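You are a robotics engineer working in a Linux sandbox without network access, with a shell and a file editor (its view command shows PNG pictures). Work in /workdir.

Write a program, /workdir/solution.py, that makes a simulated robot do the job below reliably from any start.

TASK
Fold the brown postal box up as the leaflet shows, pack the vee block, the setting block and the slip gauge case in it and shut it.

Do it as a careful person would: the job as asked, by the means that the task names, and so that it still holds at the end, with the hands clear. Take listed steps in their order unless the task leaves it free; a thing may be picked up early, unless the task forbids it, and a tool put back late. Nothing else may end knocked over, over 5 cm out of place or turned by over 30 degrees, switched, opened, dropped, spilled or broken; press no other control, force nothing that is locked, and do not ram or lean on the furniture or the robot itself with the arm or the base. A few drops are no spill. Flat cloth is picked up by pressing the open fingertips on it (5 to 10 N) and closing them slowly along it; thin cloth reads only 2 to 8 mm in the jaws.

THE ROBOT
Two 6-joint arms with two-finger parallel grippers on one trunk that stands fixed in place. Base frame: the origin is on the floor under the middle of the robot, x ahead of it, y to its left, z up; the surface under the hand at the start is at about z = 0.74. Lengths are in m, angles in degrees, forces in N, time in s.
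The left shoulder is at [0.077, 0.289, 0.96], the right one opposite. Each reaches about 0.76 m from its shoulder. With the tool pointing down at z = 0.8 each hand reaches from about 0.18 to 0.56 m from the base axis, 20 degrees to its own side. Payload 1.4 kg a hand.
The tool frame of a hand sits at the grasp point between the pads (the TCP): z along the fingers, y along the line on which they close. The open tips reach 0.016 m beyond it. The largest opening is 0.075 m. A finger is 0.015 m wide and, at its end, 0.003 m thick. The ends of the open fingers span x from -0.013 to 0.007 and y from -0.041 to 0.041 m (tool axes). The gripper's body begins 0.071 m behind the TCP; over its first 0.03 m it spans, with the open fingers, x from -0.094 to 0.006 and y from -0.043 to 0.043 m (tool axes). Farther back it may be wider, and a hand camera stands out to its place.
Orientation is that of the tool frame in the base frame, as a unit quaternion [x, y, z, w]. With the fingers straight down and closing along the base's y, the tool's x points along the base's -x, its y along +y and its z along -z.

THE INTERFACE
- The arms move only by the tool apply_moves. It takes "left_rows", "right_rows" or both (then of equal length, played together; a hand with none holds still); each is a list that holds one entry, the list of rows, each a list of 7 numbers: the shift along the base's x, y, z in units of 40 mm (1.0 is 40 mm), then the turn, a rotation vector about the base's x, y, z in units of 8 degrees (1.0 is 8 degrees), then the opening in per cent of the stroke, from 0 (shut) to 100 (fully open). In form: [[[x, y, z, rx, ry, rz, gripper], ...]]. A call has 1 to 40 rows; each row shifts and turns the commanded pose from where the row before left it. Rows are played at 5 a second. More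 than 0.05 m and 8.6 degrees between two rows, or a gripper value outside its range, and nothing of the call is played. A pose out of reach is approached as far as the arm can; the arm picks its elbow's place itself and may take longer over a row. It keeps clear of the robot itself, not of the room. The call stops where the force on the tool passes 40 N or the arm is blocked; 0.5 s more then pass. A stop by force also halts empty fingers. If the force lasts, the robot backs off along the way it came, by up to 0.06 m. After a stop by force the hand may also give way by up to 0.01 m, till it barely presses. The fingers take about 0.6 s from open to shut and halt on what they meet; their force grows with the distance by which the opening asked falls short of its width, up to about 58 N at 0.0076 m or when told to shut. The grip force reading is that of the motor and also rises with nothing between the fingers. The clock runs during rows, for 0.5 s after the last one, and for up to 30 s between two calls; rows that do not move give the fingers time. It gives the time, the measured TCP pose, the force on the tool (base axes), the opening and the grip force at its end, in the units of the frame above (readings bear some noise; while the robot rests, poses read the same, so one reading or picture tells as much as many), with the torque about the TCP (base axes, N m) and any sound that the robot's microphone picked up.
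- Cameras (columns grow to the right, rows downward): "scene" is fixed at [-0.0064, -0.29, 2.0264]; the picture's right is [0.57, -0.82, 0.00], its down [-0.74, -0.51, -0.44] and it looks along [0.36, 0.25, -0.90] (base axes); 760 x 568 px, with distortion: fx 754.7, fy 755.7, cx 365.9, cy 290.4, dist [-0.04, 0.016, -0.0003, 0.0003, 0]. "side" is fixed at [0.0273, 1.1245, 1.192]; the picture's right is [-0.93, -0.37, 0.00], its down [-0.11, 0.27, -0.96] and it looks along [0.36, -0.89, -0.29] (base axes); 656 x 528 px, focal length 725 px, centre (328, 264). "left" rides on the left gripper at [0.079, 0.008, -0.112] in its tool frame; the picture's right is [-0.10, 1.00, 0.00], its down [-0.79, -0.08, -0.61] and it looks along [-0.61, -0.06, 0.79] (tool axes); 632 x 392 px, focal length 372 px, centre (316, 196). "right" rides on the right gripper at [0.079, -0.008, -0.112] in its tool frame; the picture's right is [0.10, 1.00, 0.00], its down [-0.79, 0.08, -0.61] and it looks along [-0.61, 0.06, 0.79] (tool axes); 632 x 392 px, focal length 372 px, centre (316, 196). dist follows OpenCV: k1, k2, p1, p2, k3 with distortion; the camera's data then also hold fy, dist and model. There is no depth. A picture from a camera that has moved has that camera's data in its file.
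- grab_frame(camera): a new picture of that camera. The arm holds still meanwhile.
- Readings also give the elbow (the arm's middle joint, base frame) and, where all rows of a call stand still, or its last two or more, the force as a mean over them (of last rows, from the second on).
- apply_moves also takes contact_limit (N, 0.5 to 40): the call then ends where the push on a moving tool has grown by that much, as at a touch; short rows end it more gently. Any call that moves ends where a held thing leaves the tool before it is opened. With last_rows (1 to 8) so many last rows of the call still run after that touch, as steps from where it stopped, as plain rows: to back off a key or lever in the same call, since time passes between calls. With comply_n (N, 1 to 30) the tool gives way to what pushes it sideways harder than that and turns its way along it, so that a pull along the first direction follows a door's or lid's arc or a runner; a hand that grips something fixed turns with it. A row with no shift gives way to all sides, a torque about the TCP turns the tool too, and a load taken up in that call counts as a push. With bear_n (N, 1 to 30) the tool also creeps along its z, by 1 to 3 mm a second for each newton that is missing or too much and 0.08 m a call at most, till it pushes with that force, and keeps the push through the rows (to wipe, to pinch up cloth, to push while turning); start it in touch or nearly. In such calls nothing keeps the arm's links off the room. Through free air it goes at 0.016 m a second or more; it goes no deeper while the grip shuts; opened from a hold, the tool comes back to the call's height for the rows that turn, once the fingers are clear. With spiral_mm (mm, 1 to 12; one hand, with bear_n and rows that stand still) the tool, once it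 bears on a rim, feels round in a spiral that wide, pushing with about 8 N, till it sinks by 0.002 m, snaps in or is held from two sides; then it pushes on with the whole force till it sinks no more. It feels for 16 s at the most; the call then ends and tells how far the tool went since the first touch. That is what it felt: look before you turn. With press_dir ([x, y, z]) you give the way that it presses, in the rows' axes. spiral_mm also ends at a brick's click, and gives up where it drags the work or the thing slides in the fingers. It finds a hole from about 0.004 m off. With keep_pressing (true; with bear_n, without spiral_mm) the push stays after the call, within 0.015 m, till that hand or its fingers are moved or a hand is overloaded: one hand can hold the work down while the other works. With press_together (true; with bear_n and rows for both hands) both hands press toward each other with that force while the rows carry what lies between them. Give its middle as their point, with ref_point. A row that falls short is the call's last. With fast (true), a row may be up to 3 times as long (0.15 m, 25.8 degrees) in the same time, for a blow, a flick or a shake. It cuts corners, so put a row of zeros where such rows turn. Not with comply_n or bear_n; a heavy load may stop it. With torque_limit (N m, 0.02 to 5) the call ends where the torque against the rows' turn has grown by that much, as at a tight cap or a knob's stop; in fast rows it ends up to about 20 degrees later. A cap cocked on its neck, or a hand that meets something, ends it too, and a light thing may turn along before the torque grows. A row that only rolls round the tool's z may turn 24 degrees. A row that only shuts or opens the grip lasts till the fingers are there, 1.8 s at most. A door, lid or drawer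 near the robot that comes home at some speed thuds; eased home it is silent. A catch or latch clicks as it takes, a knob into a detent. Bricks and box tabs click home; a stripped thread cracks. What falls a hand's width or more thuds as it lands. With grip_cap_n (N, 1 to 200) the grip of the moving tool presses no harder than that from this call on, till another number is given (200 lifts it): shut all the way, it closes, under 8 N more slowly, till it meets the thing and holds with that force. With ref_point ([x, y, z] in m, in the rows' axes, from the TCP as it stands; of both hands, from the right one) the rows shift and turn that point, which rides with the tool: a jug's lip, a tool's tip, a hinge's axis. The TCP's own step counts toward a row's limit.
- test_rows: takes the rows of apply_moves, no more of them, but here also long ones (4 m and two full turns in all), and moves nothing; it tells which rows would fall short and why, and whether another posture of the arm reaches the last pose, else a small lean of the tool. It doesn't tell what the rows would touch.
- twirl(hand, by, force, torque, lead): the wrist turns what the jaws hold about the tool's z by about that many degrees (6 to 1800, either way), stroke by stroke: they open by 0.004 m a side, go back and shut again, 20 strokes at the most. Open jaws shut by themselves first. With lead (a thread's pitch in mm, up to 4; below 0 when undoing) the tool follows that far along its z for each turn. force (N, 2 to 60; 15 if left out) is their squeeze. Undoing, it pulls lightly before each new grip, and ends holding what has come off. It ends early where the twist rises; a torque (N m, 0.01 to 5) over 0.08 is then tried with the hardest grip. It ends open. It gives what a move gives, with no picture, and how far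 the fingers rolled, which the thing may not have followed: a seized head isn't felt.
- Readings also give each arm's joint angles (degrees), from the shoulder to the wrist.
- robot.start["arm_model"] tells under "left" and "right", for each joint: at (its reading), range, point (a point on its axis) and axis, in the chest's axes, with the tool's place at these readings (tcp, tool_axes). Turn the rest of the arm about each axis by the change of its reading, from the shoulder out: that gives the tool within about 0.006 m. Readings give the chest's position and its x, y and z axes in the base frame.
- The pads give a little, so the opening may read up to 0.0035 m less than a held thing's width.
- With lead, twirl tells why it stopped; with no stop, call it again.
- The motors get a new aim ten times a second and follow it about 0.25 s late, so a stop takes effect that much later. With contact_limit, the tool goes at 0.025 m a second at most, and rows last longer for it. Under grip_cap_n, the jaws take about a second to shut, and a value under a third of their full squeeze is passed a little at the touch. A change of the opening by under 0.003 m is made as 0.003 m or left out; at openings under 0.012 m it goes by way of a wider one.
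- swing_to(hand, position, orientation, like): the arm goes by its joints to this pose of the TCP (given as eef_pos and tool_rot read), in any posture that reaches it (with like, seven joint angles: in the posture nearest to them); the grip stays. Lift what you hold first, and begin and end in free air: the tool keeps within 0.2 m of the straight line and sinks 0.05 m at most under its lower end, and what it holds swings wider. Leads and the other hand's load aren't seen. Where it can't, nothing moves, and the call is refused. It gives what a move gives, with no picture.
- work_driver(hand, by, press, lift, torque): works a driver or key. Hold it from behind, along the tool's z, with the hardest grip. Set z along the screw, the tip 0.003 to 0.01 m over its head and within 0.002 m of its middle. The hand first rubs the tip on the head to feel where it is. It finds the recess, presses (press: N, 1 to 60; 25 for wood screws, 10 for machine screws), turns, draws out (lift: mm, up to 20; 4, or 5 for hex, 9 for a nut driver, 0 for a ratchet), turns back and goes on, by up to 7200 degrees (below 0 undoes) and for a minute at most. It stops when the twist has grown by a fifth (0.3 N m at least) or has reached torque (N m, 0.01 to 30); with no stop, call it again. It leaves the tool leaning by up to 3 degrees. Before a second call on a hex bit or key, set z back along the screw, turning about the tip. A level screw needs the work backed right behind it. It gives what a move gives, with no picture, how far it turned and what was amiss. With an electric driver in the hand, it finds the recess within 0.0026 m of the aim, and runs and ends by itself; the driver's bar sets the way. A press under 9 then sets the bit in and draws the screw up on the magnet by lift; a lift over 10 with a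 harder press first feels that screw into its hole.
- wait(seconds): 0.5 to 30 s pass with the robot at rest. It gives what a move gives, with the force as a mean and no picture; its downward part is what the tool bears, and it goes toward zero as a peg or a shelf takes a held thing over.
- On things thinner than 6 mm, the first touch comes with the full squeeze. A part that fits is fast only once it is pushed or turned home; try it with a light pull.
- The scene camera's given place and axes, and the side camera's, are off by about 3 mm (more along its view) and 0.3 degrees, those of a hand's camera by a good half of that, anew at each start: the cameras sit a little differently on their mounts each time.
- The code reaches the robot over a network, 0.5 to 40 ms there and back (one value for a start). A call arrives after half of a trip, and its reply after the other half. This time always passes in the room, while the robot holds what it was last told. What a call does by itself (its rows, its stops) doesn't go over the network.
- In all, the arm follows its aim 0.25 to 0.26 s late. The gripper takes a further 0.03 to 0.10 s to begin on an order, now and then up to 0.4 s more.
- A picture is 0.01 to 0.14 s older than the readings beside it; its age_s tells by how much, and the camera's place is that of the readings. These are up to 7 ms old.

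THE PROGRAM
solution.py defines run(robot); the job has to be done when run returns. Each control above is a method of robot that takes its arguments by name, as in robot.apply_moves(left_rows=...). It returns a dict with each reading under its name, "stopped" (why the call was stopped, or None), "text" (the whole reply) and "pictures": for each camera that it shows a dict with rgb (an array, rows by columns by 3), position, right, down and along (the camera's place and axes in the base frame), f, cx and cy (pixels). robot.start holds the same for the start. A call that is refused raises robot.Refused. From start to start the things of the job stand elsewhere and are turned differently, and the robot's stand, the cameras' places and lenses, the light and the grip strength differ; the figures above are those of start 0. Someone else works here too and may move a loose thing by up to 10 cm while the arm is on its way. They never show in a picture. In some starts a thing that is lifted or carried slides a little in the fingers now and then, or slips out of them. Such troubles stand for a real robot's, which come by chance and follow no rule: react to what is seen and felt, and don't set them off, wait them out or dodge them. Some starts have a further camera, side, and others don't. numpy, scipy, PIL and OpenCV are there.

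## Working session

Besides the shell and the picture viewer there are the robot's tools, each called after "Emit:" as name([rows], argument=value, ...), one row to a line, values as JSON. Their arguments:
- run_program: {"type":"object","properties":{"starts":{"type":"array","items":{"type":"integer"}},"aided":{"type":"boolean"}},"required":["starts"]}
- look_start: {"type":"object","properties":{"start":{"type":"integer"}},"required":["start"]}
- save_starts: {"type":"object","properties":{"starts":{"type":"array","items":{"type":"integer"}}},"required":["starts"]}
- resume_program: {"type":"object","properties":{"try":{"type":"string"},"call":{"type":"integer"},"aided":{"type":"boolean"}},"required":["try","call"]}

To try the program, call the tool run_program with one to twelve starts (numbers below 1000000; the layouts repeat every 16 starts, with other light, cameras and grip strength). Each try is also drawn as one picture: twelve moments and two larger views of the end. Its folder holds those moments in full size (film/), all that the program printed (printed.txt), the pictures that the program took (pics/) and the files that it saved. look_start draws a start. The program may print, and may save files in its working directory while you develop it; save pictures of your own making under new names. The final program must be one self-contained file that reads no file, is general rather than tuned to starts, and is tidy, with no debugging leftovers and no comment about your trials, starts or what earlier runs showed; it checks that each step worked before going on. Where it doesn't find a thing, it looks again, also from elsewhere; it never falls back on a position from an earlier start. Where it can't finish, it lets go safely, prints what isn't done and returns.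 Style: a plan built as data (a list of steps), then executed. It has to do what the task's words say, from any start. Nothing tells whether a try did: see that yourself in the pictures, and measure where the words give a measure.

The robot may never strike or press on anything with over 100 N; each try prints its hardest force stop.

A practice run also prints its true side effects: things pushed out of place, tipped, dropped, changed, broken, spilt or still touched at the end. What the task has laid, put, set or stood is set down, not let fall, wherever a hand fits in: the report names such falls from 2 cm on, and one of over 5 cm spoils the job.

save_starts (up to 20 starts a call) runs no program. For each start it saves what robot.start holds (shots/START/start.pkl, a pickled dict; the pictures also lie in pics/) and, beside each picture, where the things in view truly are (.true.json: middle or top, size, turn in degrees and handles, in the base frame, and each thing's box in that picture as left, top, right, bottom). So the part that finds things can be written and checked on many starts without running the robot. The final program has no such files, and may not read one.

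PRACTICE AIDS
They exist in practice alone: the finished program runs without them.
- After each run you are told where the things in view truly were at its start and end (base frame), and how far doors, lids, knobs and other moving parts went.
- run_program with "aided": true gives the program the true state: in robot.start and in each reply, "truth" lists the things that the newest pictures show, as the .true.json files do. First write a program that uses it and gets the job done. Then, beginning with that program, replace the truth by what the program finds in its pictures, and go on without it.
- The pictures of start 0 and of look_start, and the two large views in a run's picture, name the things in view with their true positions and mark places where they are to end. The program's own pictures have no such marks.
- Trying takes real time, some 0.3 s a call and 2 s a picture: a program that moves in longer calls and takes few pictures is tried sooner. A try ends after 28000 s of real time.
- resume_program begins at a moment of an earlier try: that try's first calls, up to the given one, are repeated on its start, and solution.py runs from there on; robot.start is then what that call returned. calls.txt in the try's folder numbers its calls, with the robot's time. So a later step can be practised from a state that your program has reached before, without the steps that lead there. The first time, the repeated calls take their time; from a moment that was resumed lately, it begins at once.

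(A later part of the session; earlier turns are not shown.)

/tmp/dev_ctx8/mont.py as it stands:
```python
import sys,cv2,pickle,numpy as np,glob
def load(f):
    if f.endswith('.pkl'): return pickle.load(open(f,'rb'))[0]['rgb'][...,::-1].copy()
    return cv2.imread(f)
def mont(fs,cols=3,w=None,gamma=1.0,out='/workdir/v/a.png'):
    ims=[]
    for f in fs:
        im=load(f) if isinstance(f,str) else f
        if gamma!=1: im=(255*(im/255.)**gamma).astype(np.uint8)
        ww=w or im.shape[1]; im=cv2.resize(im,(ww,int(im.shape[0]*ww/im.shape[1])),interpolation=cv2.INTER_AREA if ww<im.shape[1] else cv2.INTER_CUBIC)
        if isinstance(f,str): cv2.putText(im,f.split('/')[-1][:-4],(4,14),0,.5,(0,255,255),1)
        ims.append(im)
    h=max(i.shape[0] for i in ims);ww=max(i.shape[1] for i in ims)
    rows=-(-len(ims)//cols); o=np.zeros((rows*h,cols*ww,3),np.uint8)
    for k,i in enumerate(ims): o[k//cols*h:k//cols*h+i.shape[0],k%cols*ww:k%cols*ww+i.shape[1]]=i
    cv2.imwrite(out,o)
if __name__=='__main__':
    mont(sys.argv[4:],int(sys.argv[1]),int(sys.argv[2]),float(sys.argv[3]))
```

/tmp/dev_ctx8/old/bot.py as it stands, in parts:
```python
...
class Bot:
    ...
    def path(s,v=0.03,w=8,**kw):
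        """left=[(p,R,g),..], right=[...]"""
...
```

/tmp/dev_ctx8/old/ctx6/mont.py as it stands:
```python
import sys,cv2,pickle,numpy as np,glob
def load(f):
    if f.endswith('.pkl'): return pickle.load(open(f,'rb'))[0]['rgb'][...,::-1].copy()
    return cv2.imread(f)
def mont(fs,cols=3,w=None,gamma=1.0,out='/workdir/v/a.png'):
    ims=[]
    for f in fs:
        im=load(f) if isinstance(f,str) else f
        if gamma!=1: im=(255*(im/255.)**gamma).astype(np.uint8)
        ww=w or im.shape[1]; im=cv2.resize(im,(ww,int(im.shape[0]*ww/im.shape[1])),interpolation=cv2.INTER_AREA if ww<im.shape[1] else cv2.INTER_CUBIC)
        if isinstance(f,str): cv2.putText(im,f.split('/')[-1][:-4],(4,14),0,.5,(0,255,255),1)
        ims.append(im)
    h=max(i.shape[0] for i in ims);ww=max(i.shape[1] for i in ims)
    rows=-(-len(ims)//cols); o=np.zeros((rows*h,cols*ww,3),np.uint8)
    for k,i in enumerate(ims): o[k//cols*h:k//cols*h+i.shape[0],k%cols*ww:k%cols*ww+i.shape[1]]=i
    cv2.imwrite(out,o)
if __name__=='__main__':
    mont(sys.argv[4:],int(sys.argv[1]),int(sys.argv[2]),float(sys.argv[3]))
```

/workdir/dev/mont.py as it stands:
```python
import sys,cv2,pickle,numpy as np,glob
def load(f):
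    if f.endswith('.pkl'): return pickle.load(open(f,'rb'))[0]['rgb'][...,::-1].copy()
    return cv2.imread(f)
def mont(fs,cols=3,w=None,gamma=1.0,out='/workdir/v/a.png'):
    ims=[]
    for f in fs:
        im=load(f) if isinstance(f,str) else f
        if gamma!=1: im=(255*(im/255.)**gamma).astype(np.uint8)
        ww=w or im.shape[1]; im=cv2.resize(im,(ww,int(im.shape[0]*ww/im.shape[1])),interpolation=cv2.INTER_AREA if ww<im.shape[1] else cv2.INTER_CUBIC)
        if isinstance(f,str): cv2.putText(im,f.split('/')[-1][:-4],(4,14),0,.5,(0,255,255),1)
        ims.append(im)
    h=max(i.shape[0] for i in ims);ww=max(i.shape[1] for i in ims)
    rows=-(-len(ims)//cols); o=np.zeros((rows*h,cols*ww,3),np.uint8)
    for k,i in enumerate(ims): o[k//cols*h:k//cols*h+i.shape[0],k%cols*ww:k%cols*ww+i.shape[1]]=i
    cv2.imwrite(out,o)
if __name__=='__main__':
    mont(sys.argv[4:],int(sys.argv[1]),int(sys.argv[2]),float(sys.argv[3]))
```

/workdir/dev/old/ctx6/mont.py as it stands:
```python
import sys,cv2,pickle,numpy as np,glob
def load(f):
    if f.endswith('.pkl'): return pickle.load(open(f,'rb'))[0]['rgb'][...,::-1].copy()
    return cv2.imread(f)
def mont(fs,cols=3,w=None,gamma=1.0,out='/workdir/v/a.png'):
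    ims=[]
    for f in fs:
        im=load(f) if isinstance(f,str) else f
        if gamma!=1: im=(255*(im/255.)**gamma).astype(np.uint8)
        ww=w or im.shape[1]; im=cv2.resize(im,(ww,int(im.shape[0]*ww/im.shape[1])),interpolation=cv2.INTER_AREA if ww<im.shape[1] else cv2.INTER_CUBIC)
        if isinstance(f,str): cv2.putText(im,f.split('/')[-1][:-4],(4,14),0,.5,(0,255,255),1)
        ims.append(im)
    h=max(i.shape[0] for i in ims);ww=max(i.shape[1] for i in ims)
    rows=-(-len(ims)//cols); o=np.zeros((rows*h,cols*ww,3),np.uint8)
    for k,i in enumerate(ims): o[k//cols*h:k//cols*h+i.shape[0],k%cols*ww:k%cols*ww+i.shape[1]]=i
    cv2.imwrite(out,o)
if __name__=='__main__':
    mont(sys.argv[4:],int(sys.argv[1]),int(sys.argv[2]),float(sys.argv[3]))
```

View /workdir/v/a.png

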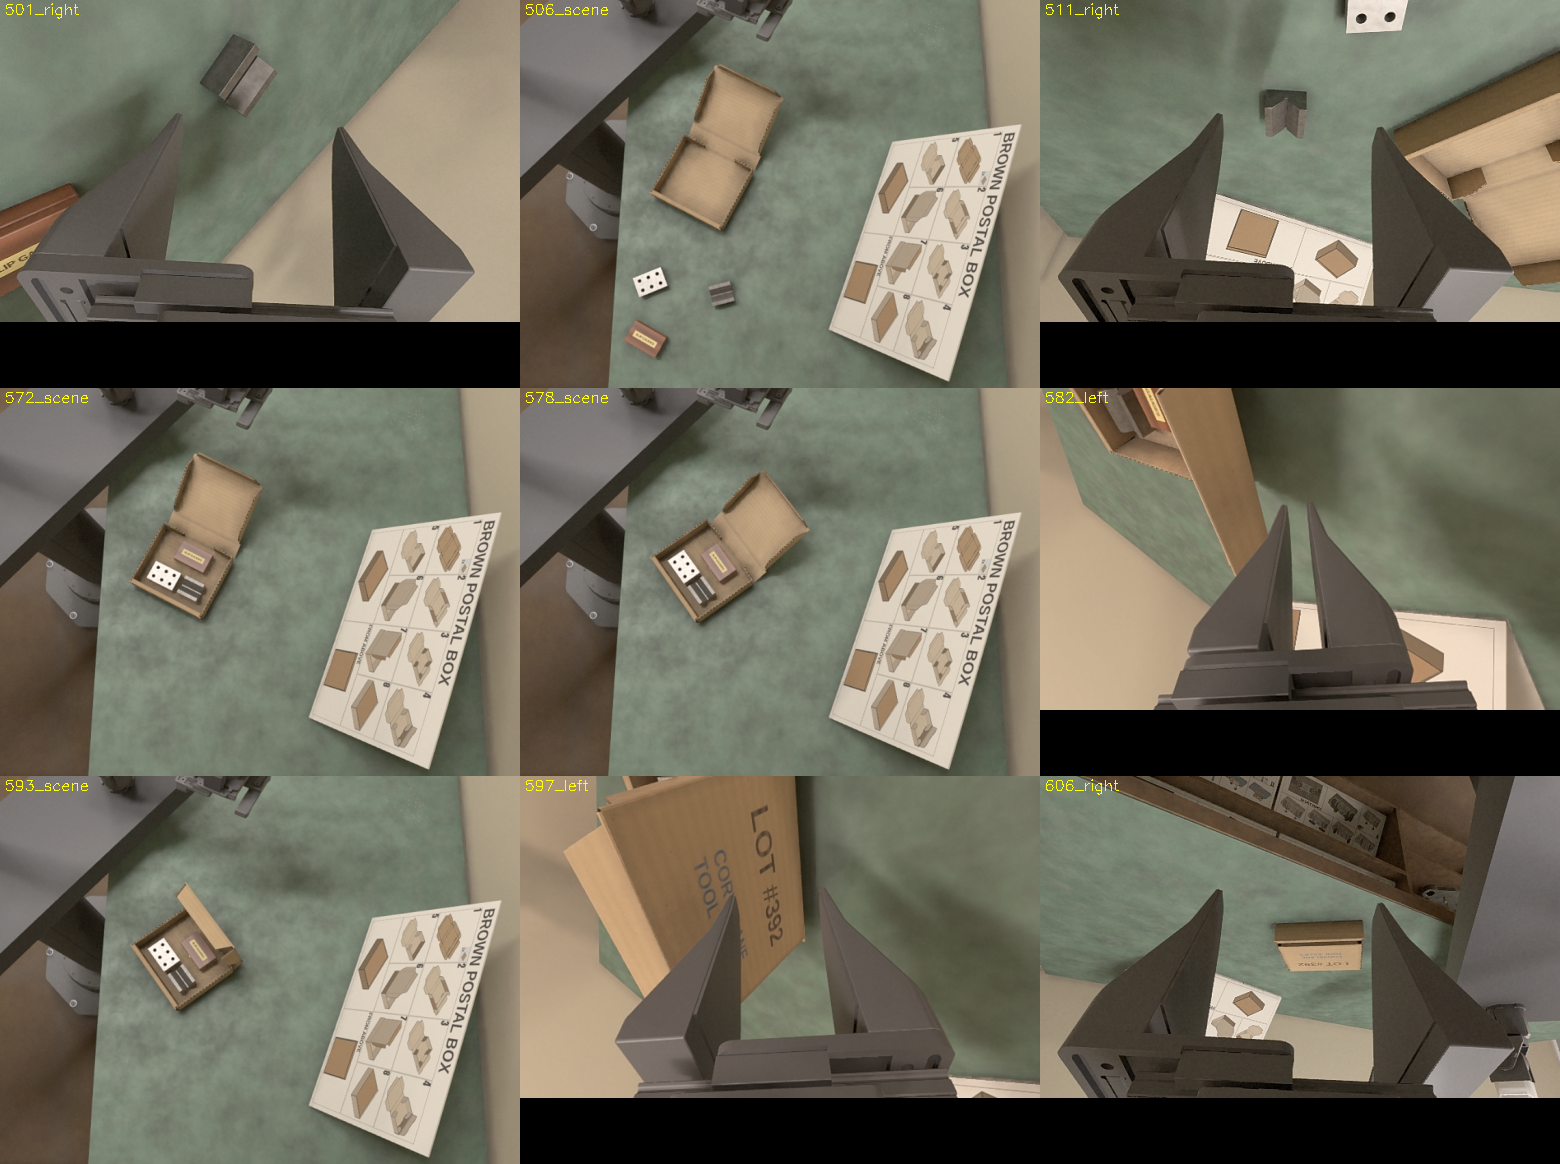

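Emit:
run_program(starts=[176,177,178,179,180,181,182,183])

```text
start 176: the program ran to its end; ended at 1060 s after 458 calls; force stops 1, the hardest at 40 N; side effects: none; picture: runs/178_start176/film.png
truly, at the start (base frame, m): brown postal box middle [0.37, 0.101, 0.741], turned 39.0 degrees; vee block middle [0.513, -0.14, 0.752], turned -109.0 degrees; brown postal box inside top [0.369, 0.102, 0.743], turned 39.0 degrees; setting block middle [0.63, -0.214, 0.75], turned -19.0 degrees; slip gauge case middle [0.442, -0.224, 0.751], turned 87.0 degrees; brown postal box left back ear middle [0.236, 0.108, 0.741], turned to 0.0 degrees (shut 90.0, open 0.0); brown postal box left side middle [0.292, 0.038, 0.741], turned to 0.0 degrees (shut 90.0, open 0.0); brown postal box back wall middle [0.314, 0.171, 0.741], turned to -0.0 degrees (shut 90.0, open 0.0); brown postal box left lid wing middle [0.188, 0.183, 0.741], turned to 0.0 degrees (shut 90.0, open 0.0); brown postal box left front ear middle [0.349, -0.034, 0.741], turned to 0.0 degrees (shut 90.0, open 0.0); brown postal box lid middle [0.26, 0.238, 0.741], turned to 0.0 degrees (shut 90.0, open 0.0); brown postal box front wall middle [0.427, 0.03, 0.741], turned to -0.0 degrees (shut 90.0, open 0.0); brown postal box right back ear middle [0.393, 0.233, 0.741], turned to 0.0 degrees (shut 90.0, open 0.0); brown postal box wall top middle [0.441, 0.012, 0.741], turned to 0.0 degrees (shut 90.0, open 0.0); brown postal box inner wall middle [0.455, -0.005, 0.741], turned to 0.0 degrees (shut 90.0, open 0.0); brown postal box right side middle [0.449, 0.163, 0.741], turned to 0.0 degrees (shut 90.0, open 0.0)
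truly, at the end (base frame, m): brown postal box middle [0.398, 0.066, 0.741], turned -13.0 degrees; vee block middle [0.431, 0.031, 0.755], turned -103.0 degrees; brown postal box inside top [0.399, 0.068, 0.743], turned -13.0 degrees; setting block middle [0.358, 0.046, 0.753], turned -13.0 degrees; slip gauge case middle [0.405, 0.109, 0.754], turned -11.0 degrees; brown postal box left back ear middle [0.357, 0.146, 0.76], turned to 89.3 degrees (shut 90.0, open 0.0); brown postal box back wall middle [0.415, 0.137, 0.761], turned to 86.9 degrees (shut 90.0, open 0.0); brown postal box left lid wing middle [0.325, 0.089, 0.762], turned to 92.9 degrees (shut 90.0, open 0.0); brown postal box left side middle [0.32, 0.085, 0.761], turned to 91.5 degrees (shut 90.0, open 0.0); brown postal box wall top middle [0.382, -0.001, 0.779], turned to 92.7 degrees (shut 90.0, open 0.0); brown postal box right back ear middle [0.472, 0.119, 0.76], turned to 89.3 degrees (shut 90.0, open 0.0); brown postal box front wall middle [0.382, -0.004, 0.761], turned to 89.2 degrees (shut 90.0, open 0.0); brown postal box lid middle [0.4, 0.073, 0.776], turned to 95.9 degrees (shut 90.0, open 0.0); brown postal box left front ear middle [0.326, 0.013, 0.76], turned to 89.5 degrees (shut 90.0, open 0.0); brown postal box inner wall middle [0.383, 0.003, 0.76], turned to 86.3 degrees (shut 90.0, open 0.0); brown postal box right front ear middle [0.439, -0.014, 0.76], turned to 89.5 degrees (shut 90.0, open 0.0)
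truly, parts that move: brown postal box left back ear turns from 90 (shut) to 0 (open) degrees: 0 at the start, -32.7 to 89.3 on the way, 89.3 at the end; brown postal box left side turns from 90 (shut) to 0 (open) degrees: 0 at the start, -0.7 to 147.4 on the way, 91.5 at the end; brown postal box back wall turns from 90 (shut) to 0 (open) degrees: -0 at the start, -0.2 to 90.7 on the way, 86.9 at the end; brown postal box left lid wing turns from 90 (shut) to 0 (open) degrees: 0 at the start, 0 to 140.3 on the way, 92.9 at the end; brown postal box left front ear turns from 90 (shut) to 0 (open) degrees: 0 at the start, -39.8 to 92 on the way, 89.5 at the end; brown postal box lid turns from 90 (shut) to 0 (open) degrees: 0 at the start, -1 to 95.9 on the way, 95.9 at the end; brown postal box front wall turns from 90 (shut) to 0 (open) degrees: -0 at the start, -0 to 90.7 on the way, 89.2 at the end; brown postal box right back ear turns from 90 (shut) to 0 (open) degrees: 0 at the start, -40.3 to 89.3 on the way, 89.3 at the end
turn the back ear+ in: stopped in row 11 (right hand): the force on the tool passed its limit at 40 N (the readings are from after the stop); the commanded pose is now the measured one

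start 177: the program ran to its end; ended at 1145 s after 509 calls; force stops 0; side effects: none; picture: runs/178_start177/film.png
truly, at the start (base frame, m): brown postal box middle [0.343, 0.082, 0.741], turned 138.0 degrees; vee block middle [0.474, 0.008, 0.752], turned 50.0 degrees; brown postal box inside top [0.342, 0.08, 0.743], turned 138.0 degrees; setting block middle [0.447, -0.17, 0.75], turned 129.0 degrees; slip gauge case middle [0.571, -0.044, 0.751], turned 41.0 degrees; brown postal box left lid wing middle [0.291, -0.112, 0.741], turned to 0.0 degrees (shut 90.0, open 0.0); brown postal box right side middle [0.268, 0.149, 0.741], turned to 0.0 degrees (shut 90.0, open 0.0); brown postal box right front ear middle [0.329, 0.217, 0.741], turned to 0.0 degrees (shut 90.0, open 0.0); brown postal box left back ear middle [0.358, -0.052, 0.741], turned to 0.0 degrees (shut 90.0, open 0.0); brown postal box front wall middle [0.403, 0.149, 0.741], turned to -0.0 degrees (shut 90.0, open 0.0); brown postal box right back ear middle [0.208, 0.082, 0.741], turned to 0.0 degrees (shut 90.0, open 0.0); brown postal box lid middle [0.225, -0.05, 0.741], turned to -0.0 degrees (shut 90.0, open 0.0); brown postal box lid flap middle [0.171, -0.11, 0.741], turned to -0.0 degrees (shut 90.0, open 0.0); brown postal box wall top middle [0.418, 0.166, 0.741], turned to 0.0 degrees (shut 90.0, open 0.0); brown postal box back wall middle [0.282, 0.014, 0.741], turned to -0.0 degrees (shut 90.0, open 0.0); brown postal box inner wall middle [0.433, 0.182, 0.741], turned to 0.0 degrees (shut 90.0, open 0.0)
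truly, at the end (base frame, m): brown postal box middle [0.398, 0.07, 0.741], turned -13.0 degrees; vee block middle [0.428, 0.037, 0.755], turned -12.0 degrees; brown postal box inside top [0.399, 0.072, 0.743], turned -13.0 degrees; setting block middle [0.368, 0.049, 0.753], turned 167.0 degrees; slip gauge case middle [0.404, 0.105, 0.754], turned -13.0 degrees; brown postal box left back ear middle [0.356, 0.15, 0.759], turned to 89.4 degrees (shut 90.0, open 0.0); box leaflet middle [0.606, 0.417, 0.873], turned -43.0 degrees; brown postal box back wall middle [0.415, 0.141, 0.761], turned to 86.9 degrees (shut 90.0, open 0.0); brown postal box left lid wing middle [0.325, 0.093, 0.762], turned to 93.1 degrees (shut 90.0, open 0.0); brown postal box left side middle [0.319, 0.089, 0.761], turned to 92.0 degrees (shut 90.0, open 0.0); brown postal box wall top middle [0.382, 0.003, 0.779], turned to 90.3 degrees (shut 90.0, open 0.0); brown postal box right back ear middle [0.472, 0.123, 0.76], turned to 89.3 degrees (shut 90.0, open 0.0); brown postal box lid middle [0.4, 0.077, 0.776], turned to 95.9 degrees (shut 90.0, open 0.0); brown postal box front wall middle [0.382, 0.0, 0.761], turned to 89.2 degrees (shut 90.0, open 0.0); brown postal box left front ear middle [0.327, 0.017, 0.759], turned to 89.5 degrees (shut 90.0, open 0.0); brown postal box inner wall middle [0.383, 0.007, 0.761], turned to 88.6 degrees (shut 90.0, open 0.0)
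truly, parts that move: brown postal box left lid wing turns from 90 (shut) to 0 (open) degrees: 0 at the start, 0 to 139.8 on the way, 93.1 at the end; brown postal box right side turns from 90 (shut) to 0 (open) degrees: 0 at the start, 0 to 147.9 on the way, 90.5 at the end; brown postal box right front ear turns from 90 (shut) to 0 (open) degrees: 0 at the start, -32.6 to 90 on the way, 89.5 at the end; brown postal box left back ear turns from 90 (shut) to 0 (open) degrees: 0 at the start, -63.8 to 89.4 on the way, 89.4 at the end; brown postal box front wall turns from 90 (shut) to 0 (open) degrees: -0 at the start, -0.1 to 90.7 on the way, 89.2 at the end; brown postal box right back ear turns from 90 (shut) to 0 (open) degrees: 0 at the start, -40.5 to 89.3 on the way, 89.3 at the end; brown postal box lid turns from 90 (shut) to 0 (open) degrees: -0 at the start, -0.9 to 95.9 on the way, 95.9 at the end; brown postal box lid flap turns from 90 (shut) to 0 (open) degrees: -0 at the start, -1.4 to 122.3 on the way, 83.4 at the end
pack the setting block: the setting block is not in the fingers

start 178: the program ran to its end; ended at 1153 s after 518 calls; force stops 0; side effects: none; picture: runs/178_start178/film.png
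truly, at the start (base frame, m): brown postal box middle [0.536, 0.079, 0.741], turned 134.0 degrees; vee block middle [0.641, -0.194, 0.752], turned 4.0 degrees; brown postal box inside top [0.535, 0.078, 0.743], turned 134.0 degrees; setting block middle [0.576, -0.113, 0.75], turned 121.0 degrees; slip gauge case middle [0.718, -0.002, 0.751], turned 96.0 degrees; brown postal box right back ear middle [0.402, 0.088, 0.741], turned to 0.0 degrees (shut 90.0, open 0.0); brown postal box right lid wing middle [0.345, 0.019, 0.741], turned to 0.0 degrees (shut 90.0, open 0.0); brown postal box right side middle [0.466, 0.151, 0.741], turned to 0.0 degrees (shut 90.0, open 0.0); brown postal box back wall middle [0.471, 0.016, 0.741], turned to -0.0 degrees (shut 90.0, open 0.0); brown postal box lid middle [0.41, -0.044, 0.741], turned to -0.0 degrees (shut 90.0, open 0.0); brown postal box lid flap middle [0.352, -0.101, 0.741], turned to -0.0 degrees (shut 90.0, open 0.0); brown postal box right front ear middle [0.532, 0.215, 0.741], turned to -0.0 degrees (shut 90.0, open 0.0); brown postal box left lid wing middle [0.472, -0.111, 0.741], turned to 0.0 degrees (shut 90.0, open 0.0); brown postal box front wall middle [0.601, 0.142, 0.741], turned to -0.0 degrees (shut 90.0, open 0.0); brown postal box left back ear middle [0.542, -0.056, 0.741], turned to 0.0 degrees (shut 90.0, open 0.0); brown postal box wall top middle [0.617, 0.158, 0.741], turned to -0.0 degrees (shut 90.0, open 0.0)
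truly, at the end (base frame, m): brown postal box middle [0.458, 0.07, 0.741], turned -13.0 degrees; vee block middle [0.489, 0.038, 0.755], turned -13.0 degrees; brown postal box inside top [0.459, 0.072, 0.743], turned -13.0 degrees; setting block middle [0.42, 0.051, 0.753], turned 168.0 degrees; slip gauge case middle [0.472, 0.107, 0.754], turned -13.0 degrees; brown postal box left back ear middle [0.416, 0.15, 0.76], turned to 89.3 degrees (shut 90.0, open 0.0); brown postal box back wall middle [0.475, 0.141, 0.761], turned to 86.8 degrees (shut 90.0, open 0.0); brown postal box left lid wing middle [0.385, 0.092, 0.763], turned to 93.8 degrees (shut 90.0, open 0.0); brown postal box left side middle [0.38, 0.089, 0.761], turned to 91.7 degrees (shut 90.0, open 0.0); brown postal box wall top middle [0.443, 0.004, 0.779], turned to 92.2 degrees (shut 90.0, open 0.0); brown postal box left front ear middle [0.387, 0.017, 0.76], turned to 89.5 degrees (shut 90.0, open 0.0); brown postal box lid middle [0.46, 0.077, 0.778], turned to 94.7 degrees (shut 90.0, open 0.0); brown postal box front wall middle [0.442, 0.0, 0.761], turned to 89.2 degrees (shut 90.0, open 0.0); brown postal box inner wall middle [0.444, 0.007, 0.76], turned to 86.7 degrees (shut 90.0, open 0.0); brown postal box right back ear middle [0.532, 0.124, 0.76], turned to 89.3 degrees (shut 90.0, open 0.0); brown postal box lid flap middle [0.445, 0.012, 0.761], turned to 84.5 degrees (shut 90.0, open 0.0)
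truly, parts that move: brown postal box right back ear turns from 90 (shut) to 0 (open) degrees: 0 at the start, -34.1 to 89.3 on the way, 89.3 at the end; brown postal box right lid wing turns from 90 (shut) to 0 (open) degrees: 0 at the start, 0 to 137.9 on the way, 92.6 at the end; brown postal box right side turns from 90 (shut) to 0 (open) degrees: 0 at the start, 0 to 148.9 on the way, 91.2 at the end; brown postal box back wall turns from 90 (shut) to 0 (open) degrees: -0 at the start, -0.2 to 90.7 on the way, 86.8 at the end; brown postal box lid turns from 90 (shut) to 0 (open) degrees: -0 at the start, -0.9 to 94.7 on the way, 94.7 at the end; brown postal box lid flap turns from 90 (shut) to 0 (open) degrees: -0 at the start, -1.4 to 118.6 on the way, 84.5 at the end; brown postal box right front ear turns from 90 (shut) to 0 (open) degrees: -0 at the start, -29.4 to 93.2 on the way, 89.5 at the end; brown postal box left lid wing turns from 90 (shut) to 0 (open) degrees: 0 at the start, 0 to 147 on the way, 93.8 at the end

start 179: the program ran to its end; ended at 1101 s after 493 calls; force stops 0; side effects: none; picture: runs/178_start179/film.png
truly, at the start (base frame, m): brown postal box middle [0.397, 0.093, 0.741], turned -73.0 degrees; vee block middle [0.354, -0.113, 0.752], turned 177.0 degrees; brown postal box inside top [0.398, 0.093, 0.743], turned -73.0 degrees; setting block middle [0.438, -0.135, 0.75], turned -26.0 degrees; slip gauge case middle [0.566, -0.158, 0.751], turned -71.0 degrees; brown postal box right front ear middle [0.338, -0.03, 0.741], turned to 0.0 degrees (shut 90.0, open 0.0); brown postal box inner wall middle [0.267, 0.054, 0.741], turned to -0.0 degrees (shut 90.0, open 0.0); brown postal box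 wall top middle [0.288, 0.06, 0.741], turned to -0.0 degrees (shut 90.0, open 0.0); brown postal box front wall middle [0.31, 0.066, 0.741], turned to -0.0 degrees (shut 90.0, open 0.0); brown postal box left front ear middle [0.28, 0.162, 0.741], turned to -0.0 degrees (shut 90.0, open 0.0); brown postal box right side middle [0.426, -0.004, 0.741], turned to 0.0 degrees (shut 90.0, open 0.0); brown postal box left side middle [0.368, 0.189, 0.741], turned to 0.0 degrees (shut 90.0, open 0.0); brown postal box right back ear middle [0.512, 0.022, 0.741], turned to 0.0 degrees (shut 90.0, open 0.0); brown postal box back wall middle [0.484, 0.119, 0.741], turned to -0.0 degrees (shut 90.0, open 0.0); brown postal box left back ear middle [0.454, 0.215, 0.741], turned to 0.0 degrees (shut 90.0, open 0.0); brown postal box right lid wing middle [0.594, 0.057, 0.741], turned to 0.0 degrees (shut 90.0, open 0.0)
truly, at the end (base frame, m): brown postal box middle [0.437, 0.071, 0.741], turned -13.0 degrees; vee block middle [0.469, 0.044, 0.755], turned -102.0 degrees; brown postal box inside top [0.437, 0.072, 0.743], turned -13.0 degrees; setting block middle [0.401, 0.051, 0.753], turned -12.0 degrees; slip gauge case middle [0.443, 0.107, 0.754], turned -11.0 degrees; brown postal box left back ear middle [0.395, 0.151, 0.759], turned to 89.4 degrees (shut 90.0, open 0.0); brown postal box back wall middle [0.453, 0.141, 0.761], turned to 87.5 degrees (shut 90.0, open 0.0); brown postal box left lid wing middle [0.364, 0.092, 0.762], turned to 93.8 degrees (shut 90.0, open 0.0); brown postal box left side middle [0.358, 0.089, 0.761], turned to 91.9 degrees (shut 90.0, open 0.0); brown postal box wall top middle [0.422, 0.004, 0.779], turned to 90.4 degrees (shut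 90.0, open 0.0); brown postal box lid middle [0.438, 0.077, 0.776], turned to 95.3 degrees (shut 90.0, open 0.0); brown postal box left front ear middle [0.366, 0.017, 0.759], turned to 89.5 degrees (shut 90.0, open 0.0); brown postal box right back ear middle [0.51, 0.124, 0.76], turned to 89.3 degrees (shut 90.0, open 0.0); brown postal box front wall middle [0.421, 0.001, 0.761], turned to 89.2 degrees (shut 90.0, open 0.0); brown postal box inner wall middle [0.423, 0.008, 0.761], turned to 88.5 degrees (shut 90.0, open 0.0); brown postal box lid flap middle [0.424, 0.012, 0.758], turned to 84.1 degrees (shut 90.0, open 0.0)
truly, parts that move: brown postal box right front ear turns from 90 (shut) to 0 (open) degrees: 0 at the start, -49.6 to 90 on the way, 89.5 at the end; brown postal box inner wall turns from 90 (shut) to 0 (open) degrees: -0 at the start, -0.1 to 112.5 on the way, 88.5 at the end; brown postal box wall top turns from 90 (shut) to 0 (open) degrees: -0 at the start, -0.1 to 97.7 on the way, 90.4 at the end; brown postal box front wall turns from 90 (shut) to 0 (open) degrees: -0 at the start, -0 to 90.7 on the way, 89.2 at the end; brown postal box left front ear turns from 90 (shut) to 0 (open) degrees: -0 at the start, -40.2 to 90 on the way, 89.5 at the end; brown postal box right side turns from 90 (shut) to 0 (open) degrees: 0 at the start, 0 to 151.7 on the way, 90.1 at the end; brown postal box left side turns from 90 (shut) to 0 (open) degrees: 0 at the start, -0.4 to 150.1 on the way, 91.9 at the end; brown postal box right back ear turns from 90 (shut) to 0 (open) degrees: 0 at the start, -46.8 to 89.3 on the way, 89.3 at the end

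start 180: the program ran to its end; ended at 1088 s after 473 calls; force stops 0; side effects: none; picture: runs/178_start180/film.png
truly, at the start (base frame, m): brown postal box middle [0.377, 0.148, 0.741], turned -55.0 degrees; vee block middle [0.652, -0.135, 0.752], turned -51.0 degrees; brown postal box inside top [0.378, 0.149, 0.743], turned -55.0 degrees; setting block middle [0.594, -0.062, 0.75], turned -152.0 degrees; slip gauge case middle [0.717, -0.023, 0.751], turned 67.0 degrees; brown postal box left front ear middle [0.244, 0.177, 0.741], turned to 0.0 degrees (shut 90.0, open 0.0); brown postal box front wall middle [0.303, 0.096, 0.741], turned to -0.0 degrees (shut 90.0, open 0.0); brown postal box left side middle [0.319, 0.23, 0.741], turned to 0.0 degrees (shut 90.0, open 0.0); brown postal box wall top middle [0.284, 0.083, 0.741], turned to 0.0 degrees (shut 90.0, open 0.0); brown postal box inner wall middle [0.266, 0.07, 0.741], turned to 0.0 degrees (shut 90.0, open 0.0); brown postal box left back ear middle [0.393, 0.282, 0.741], turned to 0.0 degrees (shut 90.0, open 0.0); brown postal box back wall middle [0.451, 0.2, 0.741], turned to -0.0 degrees (shut 90.0, open 0.0); brown postal box right front ear middle [0.36, 0.013, 0.741], turned to 0.0 degrees (shut 90.0, open 0.0); brown postal box right side middle [0.435, 0.066, 0.741], turned to 0.0 degrees (shut 90.0, open 0.0); brown postal box right back ear middle [0.508, 0.118, 0.741], turned to 0.0 degrees (shut 90.0, open 0.0); brown postal box left lid wing middle [0.471, 0.326, 0.741], turned to 0.0 degrees (shut 90.0, open 0.0)
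truly, at the end (base frame, m): brown postal box middle [0.399, 0.149, 0.741], turned -11.0 degrees; vee block middle [0.437, 0.119, 0.755], turned -101.0 degrees; brown postal box inside top [0.399, 0.151, 0.743], turned -11.0 degrees; setting block middle [0.366, 0.135, 0.753], turned 170.0 degrees; slip gauge case middle [0.406, 0.187, 0.754], turned -11.0 degrees; brown postal box left back ear middle [0.354, 0.227, 0.759], turned to 89.4 degrees (shut 90.0, open 0.0); brown postal box back wall middle [0.413, 0.22, 0.761], turned to 86.9 degrees (shut 90.0, open 0.0); brown postal box left lid wing middle [0.325, 0.169, 0.762], turned to 91.9 degrees (shut 90.0, open 0.0); brown postal box left side middle [0.32, 0.164, 0.761], turned to 92.0 degrees (shut 90.0, open 0.0); brown postal box lid middle [0.4, 0.156, 0.776], turned to 95.9 degrees (shut 90.0, open 0.0); brown postal box right back ear middle [0.47, 0.205, 0.76], turned to 89.3 degrees (shut 90.0, open 0.0); brown postal box left front ear middle [0.33, 0.093, 0.759], turned to 89.5 degrees (shut 90.0, open 0.0); brown postal box right lid wing middle [0.475, 0.139, 0.762], turned to 92.0 degrees (shut 90.0, open 0.0); brown postal box wall top middle [0.386, 0.082, 0.779], turned to 89.8 degrees (shut 90.0, open 0.0); brown postal box right side middle [0.479, 0.133, 0.761], turned to 90.8 degrees (shut 90.0, open 0.0); brown postal box lid flap middle [0.388, 0.09, 0.758], turned to 83.4 degrees (shut 90.0, open 0.0)
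truly, parts that move: brown postal box left front ear turns from 90 (shut) to 0 (open) degrees: 0 at the start, -33.8 to 90.3 on the way, 89.5 at the end; brown postal box front wall turns from 90 (shut) to 0 (open) degrees: -0 at the start, -0 to 90.7 on the way, 89.2 at the end; brown postal box left side turns from 90 (shut) to 0 (open) degrees: 0 at the start, 0 to 146.3 on the way, 92 at the end; brown postal box wall top turns from 90 (shut) to 0 (open) degrees: 0 at the start, 0 to 97.7 on the way, 89.8 at the end; brown postal box inner wall turns from 90 (shut) to 0 (open) degrees: 0 at the start, 0 to 112.4 on the way, 89.2 at the end; brown postal box left back ear turns from 90 (shut) to 0 (open) degrees: 0 at the start, -29.9 to 89.4 on the way, 89.4 at the end; brown postal box back wall turns from 90 (shut) to 0 (open) degrees: -0 at the start, -0.2 to 90.7 on the way, 86.9 at the end; brown postal box right front ear turns from 90 (shut) to 0 (open) degrees: 0 at the start, -28.6 to 90 on the way, 89.5 at the end

start 181: the program ran to its end; ended at 1184 s after 531 calls; force stops 1, the hardest at 40 N; side effects: none; picture: runs/178_start181/film.png
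truly, at the start (base frame, m): brown postal box middle [0.327, 0.159, 0.741], turned 156.0 degrees; vee block middle [0.552, 0.074, 0.752], turned 115.0 degrees; brown postal box inside top [0.326, 0.157, 0.743], turned 156.0 degrees; setting block middle [0.387, -0.158, 0.75], turned -143.0 degrees; slip gauge case middle [0.68, 0.029, 0.751], turned -40.0 degrees; brown postal box inner wall middle [0.382, 0.283, 0.741], turned to 0.0 degrees (shut 90.0, open 0.0); brown postal box wall top middle [0.373, 0.262, 0.741], turned to -0.0 degrees (shut 90.0, open 0.0); brown postal box front wall middle [0.364, 0.242, 0.741], turned to -0.0 degrees (shut 90.0, open 0.0); brown postal box left front ear middle [0.456, 0.202, 0.741], turned to -0.0 degrees (shut 90.0, open 0.0); brown postal box right front ear middle [0.272, 0.284, 0.741], turned to 0.0 degrees (shut 90.0, open 0.0); brown postal box lid flap middle [0.223, -0.076, 0.741], turned to 0.0 degrees (shut 90.0, open 0.0); brown postal box lid middle [0.255, -0.002, 0.741], turned to -0.0 degrees (shut 90.0, open 0.0); brown postal box left lid wing middle [0.338, -0.041, 0.741], turned to 0.0 degrees (shut 90.0, open 0.0); brown postal box left side middle [0.419, 0.118, 0.741], turned to 0.0 degrees (shut 90.0, open 0.0); brown postal box right side middle [0.235, 0.2, 0.741], turned to 0.0 degrees (shut 90.0, open 0.0); box leaflet middle [0.566, 0.438, 0.873], turned -69.0 degrees
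truly, at the end (base frame, m): brown postal box middle [0.401, 0.05, 0.741], turned -13.0 degrees; vee block middle [0.432, 0.015, 0.755], turned 77.0 degrees; brown postal box inside top [0.401, 0.051, 0.743], turned -13.0 degrees; setting block middle [0.368, 0.03, 0.753], turned 167.0 degrees; slip gauge case middle [0.408, 0.085, 0.754], turned -11.0 degrees; box leaflet middle [0.566, 0.438, 0.873], turned -69.0 degrees; brown postal box left back ear middle [0.359, 0.13, 0.759], turned to 89.4 degrees (shut 90.0, open 0.0); brown postal box wall top middle [0.385, -0.017, 0.779], turned to 89.8 degrees (shut 90.0, open 0.0); brown postal box back wall middle [0.418, 0.12, 0.761], turned to 86.9 degrees (shut 90.0, open 0.0); brown postal box front wall middle [0.384, -0.02, 0.761], turned to 89.2 degrees (shut 90.0, open 0.0); brown postal box left front ear middle [0.329, -0.003, 0.759], turned to 89.5 degrees (shut 90.0, open 0.0); brown postal box inner wall middle [0.386, -0.013, 0.761], turned to 89.1 degrees (shut 90.0, open 0.0); brown postal box lid flap middle [0.387, -0.009, 0.758], turned to 83.4 degrees (shut 90.0, open 0.0); brown postal box right front ear middle [0.441, -0.03, 0.76], turned to 89.5 degrees (shut 90.0, open 0.0); brown postal box left lid wing middle [0.327, 0.073, 0.762], turned to 90.4 degrees (shut 90.0, open 0.0); brown postal box left side middle [0.322, 0.069, 0.761], turned to 92.0 degrees (shut 90.0, open 0.0)
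truly, parts that move: brown postal box inner wall turns from 90 (shut) to 0 (open) degrees: 0 at the start, 0 to 112.1 on the way, 89.1 at the end; brown postal box wall top turns from 90 (shut) to 0 (open) degrees: -0 at the start, -0 to 98 on the way, 89.8 at the end; brown postal box front wall turns from 90 (shut) to 0 (open) degrees: -0 at the start, -0 to 90.8 on the way, 89.2 at the end; brown postal box left front ear turns from 90 (shut) to 0 (open) degrees: -0 at the start, -40.1 to 92.8 on the way, 89.5 at the end; brown postal box right front ear turns from 90 (shut) to 0 (open) degrees: 0 at the start, -26 to 92.9 on the way, 89.5 at the end; brown postal box lid flap turns from 90 (shut) to 0 (open) degrees: 0 at the start, -1.4 to 123.2 on the way, 83.4 at the end; brown postal box lid turns from 90 (shut) to 0 (open) degrees: -0 at the start, -0.9 to 95.9 on the way, 95.9 at the end; brown postal box left lid wing turns from 90 (shut) to 0 (open) degrees: 0 at the start, -0.1 to 133.9 on the way, 90.4 at the end
crease the side-: stopped in row 3 (left hand): the force on the tool passed its limit at 40 N (the readings are from after the stop); the commanded pose is now the measured one

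start 182: the program ran to its end; ended at 1190 s after 543 calls; force stops 0; side effects: none; picture: runs/178_start182/film.png
truly, at the start (base frame, m): brown postal box middle [0.359, 0.158, 0.741], turned -47.0 degrees; vee block middle [0.534, 0.017, 0.752], turned -32.0 degrees; brown postal box inside top [0.36, 0.159, 0.743], turned -47.0 degrees; setting block middle [0.544, -0.197, 0.75], turned 86.0 degrees; slip gauge case middle [0.636, 0.139, 0.751], turned 136.0 degrees; brown postal box back wall middle [0.425, 0.22, 0.741], turned to -0.0 degrees (shut 90.0, open 0.0); brown postal box left side middle [0.29, 0.232, 0.741], turned to 0.0 degrees (shut 90.0, open 0.0); brown postal box front wall middle [0.292, 0.096, 0.741], turned to -0.0 degrees (shut 90.0, open 0.0); brown postal box right side middle [0.427, 0.084, 0.741], turned to 0.0 degrees (shut 90.0, open 0.0); brown postal box wall top middle [0.276, 0.081, 0.741], turned to 0.0 degrees (shut 90.0, open 0.0); brown postal box left back ear middle [0.357, 0.293, 0.741], turned to 0.0 degrees (shut 90.0, open 0.0); brown postal box left front ear middle [0.223, 0.169, 0.741], turned to 0.0 degrees (shut 90.0, open 0.0); brown postal box right back ear middle [0.493, 0.146, 0.741], turned to 0.0 degrees (shut 90.0, open 0.0); brown postal box inner wall middle [0.26, 0.066, 0.741], turned to 0.0 degrees (shut 90.0, open 0.0); brown postal box right front ear middle [0.36, 0.022, 0.741], turned to 0.0 degrees (shut 90.0, open 0.0); brown postal box lid middle [0.488, 0.278, 0.741], turned to 0.0 degrees (shut 90.0, open 0.0)
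truly, at the end (base frame, m): brown postal box middle [0.399, 0.085, 0.741], turned -14.0 degrees; vee block middle [0.427, 0.051, 0.755], turned -104.0 degrees; brown postal box inside top [0.4, 0.087, 0.743], turned -14.0 degrees; setting block middle [0.362, 0.074, 0.753], turned -14.0 degrees; slip gauge case middle [0.397, 0.126, 0.754], turned 166.0 degrees; brown postal box left back ear middle [0.359, 0.166, 0.759], turned to 89.4 degrees (shut 90.0, open 0.0); box leaflet middle [0.583, 0.497, 0.873], turned -49.0 degrees; brown postal box back wall middle [0.417, 0.155, 0.761], turned to 86.7 degrees (shut 90.0, open 0.0); brown postal box left lid wing middle [0.326, 0.108, 0.765], turned to 92.2 degrees (shut 90.0, open 0.0); brown postal box left side middle [0.321, 0.104, 0.761], turned to 92.0 degrees (shut 90.0, open 0.0); brown postal box lid middle [0.401, 0.092, 0.779], turned to 93.8 degrees (shut 90.0, open 0.0); brown postal box right back ear middle [0.474, 0.137, 0.76], turned to 89.3 degrees (shut 90.0, open 0.0); brown postal box wall top middle [0.383, 0.018, 0.779], turned to 92.2 degrees (shut 90.0, open 0.0); brown postal box front wall middle [0.382, 0.015, 0.761], turned to 89.2 degrees (shut 90.0, open 0.0); brown postal box left front ear middle [0.327, 0.032, 0.759], turned to 89.5 degrees (shut 90.0, open 0.0); brown postal box inner wall middle [0.384, 0.022, 0.76], turned to 86.7 degrees (shut 90.0, open 0.0)
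truly, parts that move: brown postal box back wall turns from 90 (shut) to 0 (open) degrees: -0 at the start, -0.1 to 90.7 on the way, 86.7 at the end; brown postal box left side turns from 90 (shut) to 0 (open) degrees: 0 at the start, 0 to 147 on the way, 92 at the end; brown postal box front wall turns from 90 (shut) to 0 (open) degrees: -0 at the start, -0 to 90.7 on the way, 89.2 at the end; brown postal box right side turns from 90 (shut) to 0 (open) degrees: 0 at the start, 0 to 145.9 on the way, 90.5 at the end; brown postal box wall top turns from 90 (shut) to 0 (open) degrees: 0 at the start, 0 to 97.9 on the way, 92.2 at the end; brown postal box left back ear turns from 90 (shut) to 0 (open) degrees: 0 at the start, -31.9 to 90.1 on the way, 89.4 at the end; brown postal box left front ear turns from 90 (shut) to 0 (open) degrees: 0 at the start, -34.5 to 92.9 on the way, 89.5 at the end; brown postal box right back ear turns from 90 (shut) to 0 (open) degrees: 0 at the start, -38.5 to 89.3 on the way, 89.3 at the end

start 183: the program ran to its end; ended at 1189 s after 532 calls; force stops 0; side effects: none; picture: runs/178_start183/film.png
truly, at the start (base frame, m): brown postal box middle [0.376, 0.185, 0.741], turned -56.0 degrees; vee block middle [0.565, -0.147, 0.752], turned -65.0 degrees; brown postal box inside top [0.377, 0.186, 0.743], turned -56.0 degrees; setting block middle [0.505, -0.09, 0.75], turned 25.0 degrees; slip gauge case middle [0.554, 0.016, 0.751], turned 26.0 degrees; brown postal box front wall middle [0.301, 0.134, 0.741], turned to -0.0 degrees (shut 90.0, open 0.0); brown postal box wall top middle [0.282, 0.121, 0.741], turned to 0.0 degrees (shut 90.0, open 0.0); brown postal box inner wall middle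 [0.264, 0.109, 0.741], turned to 0.0 degrees (shut 90.0, open 0.0); brown postal box left front ear middle [0.244, 0.216, 0.741], turned to 0.0 degrees (shut 90.0, open 0.0); brown postal box left side middle [0.319, 0.268, 0.741], turned to 0.0 degrees (shut 90.0, open 0.0); brown postal box right front ear middle [0.356, 0.05, 0.741], turned to 0.0 degrees (shut 90.0, open 0.0); brown postal box right side middle [0.432, 0.102, 0.741], turned to 0.0 degrees (shut 90.0, open 0.0); brown postal box back wall middle [0.451, 0.236, 0.741], turned to -0.0 degrees (shut 90.0, open 0.0); brown postal box left back ear middle [0.394, 0.318, 0.741], turned to 0.0 degrees (shut 90.0, open 0.0); brown postal box right back ear middle [0.507, 0.152, 0.741], turned to 0.0 degrees (shut 90.0, open 0.0); brown postal box lid middle [0.522, 0.284, 0.741], turned to 0.0 degrees (shut 90.0, open 0.0)
truly, at the end (base frame, m): brown postal box middle [0.4, 0.109, 0.741], turned -12.0 degrees; vee block middle [0.433, 0.079, 0.755], turned -102.0 degrees; brown postal box inside top [0.4, 0.111, 0.743], turned -12.0 degrees; setting block middle [0.365, 0.092, 0.753], turned -10.0 degrees; slip gauge case middle [0.412, 0.146, 0.754], turned -12.0 degrees; brown postal box left back ear middle [0.356, 0.188, 0.759], turned to 89.4 degrees (shut 90.0, open 0.0); brown postal box back wall middle [0.415, 0.18, 0.761], turned to 86.9 degrees (shut 90.0, open 0.0); brown postal box left lid wing middle [0.326, 0.13, 0.762], turned to 91.8 degrees (shut 90.0, open 0.0); brown postal box left side middle [0.321, 0.126, 0.761], turned to 92.0 degrees (shut 90.0, open 0.0); brown postal box lid middle [0.401, 0.116, 0.776], turned to 95.9 degrees (shut 90.0, open 0.0); brown postal box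 right back ear middle [0.472, 0.164, 0.76], turned to 89.2 degrees (shut 90.0, open 0.0); brown postal box right lid wing middle [0.476, 0.099, 0.762], turned to 90.1 degrees (shut 90.0, open 0.0); brown postal box right side middle [0.48, 0.093, 0.761], turned to 89.7 degrees (shut 90.0, open 0.0); brown postal box wall top middle [0.386, 0.042, 0.779], turned to 92.4 degrees (shut 90.0, open 0.0); brown postal box lid flap middle [0.387, 0.05, 0.758], turned to 83.4 degrees (shut 90.0, open 0.0); brown postal box inner wall middle [0.386, 0.046, 0.76], turned to 86.5 degrees (shut 90.0, open 0.0)
truly, parts that move: brown postal box front wall turns from 90 (shut) to 0 (open) degrees: -0 at the start, -0.1 to 90.7 on the way, 89.2 at the end; brown postal box wall top turns from 90 (shut) to 0 (open) degrees: 0 at the start, 0 to 97.7 on the way, 92.4 at the end; brown postal box inner wall turns from 90 (shut) to 0 (open) degrees: 0 at the start, 0 to 111.6 on the way, 86.5 at the end; brown postal box left front ear turns from 90 (shut) to 0 (open) degrees: 0 at the start, -39.3 to 96.7 on the way, 89.5 at the end; brown postal box left side turns from 90 (shut) to 0 (open) degrees: 0 at the start, 0 to 147.9 on the way, 92 at the end; brown postal box right front ear turns from 90 (shut) to 0 (open) degrees: 0 at the start, -34.6 to 90 on the way, 89.5 at the end; brown postal box right side turns from 90 (shut) to 0 (open) degrees: 0 at the start, 0 to 148 on the way, 89.7 at the end; brown postal box back wall turns from 90 (shut) to 0 (open) degrees: -0 at the start, -0.1 to 90.7 on the way, 86.9 at the end
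turn the wing- in: the left hand fell short
turn the wing- in: the left hand fell short
```

```bash
cd /workdir
python3 - <<'E'
import sys,glob,json,cv2,numpy as np
sys.path.insert(0,'/workdir/dev')
from mont import mont
ims=[]
for d in sorted(glob.glob('/workdir/runs/17[78]_start*')):
    f=sorted(glob.glob(d+'/pics/*_scene.png'))[-1]; p=json.load(open(f[:-4]+'.json')); im=cv2.imread(f)
    v=(np.array([.42,.09,.76])-p['position'])@np.array([p['right'],p['down'],p['along']]).T
    u=(v[:2]/v[2]*p['f']+[p['cx'],p['cy']]); r=int(.19*p['f']/v[2])
    c=cv2.resize(cv2.getRectSubPix(im,(2*r,2*r),tuple(u)),(250,250),interpolation=cv2.INTER_CUBIC); cv2.putText(c,d[-3:],(4,18),0,.6,(0,255,255),2); ims.append(c)
mont(ims,6,250,.8)
E
```

```text
(no output)
```

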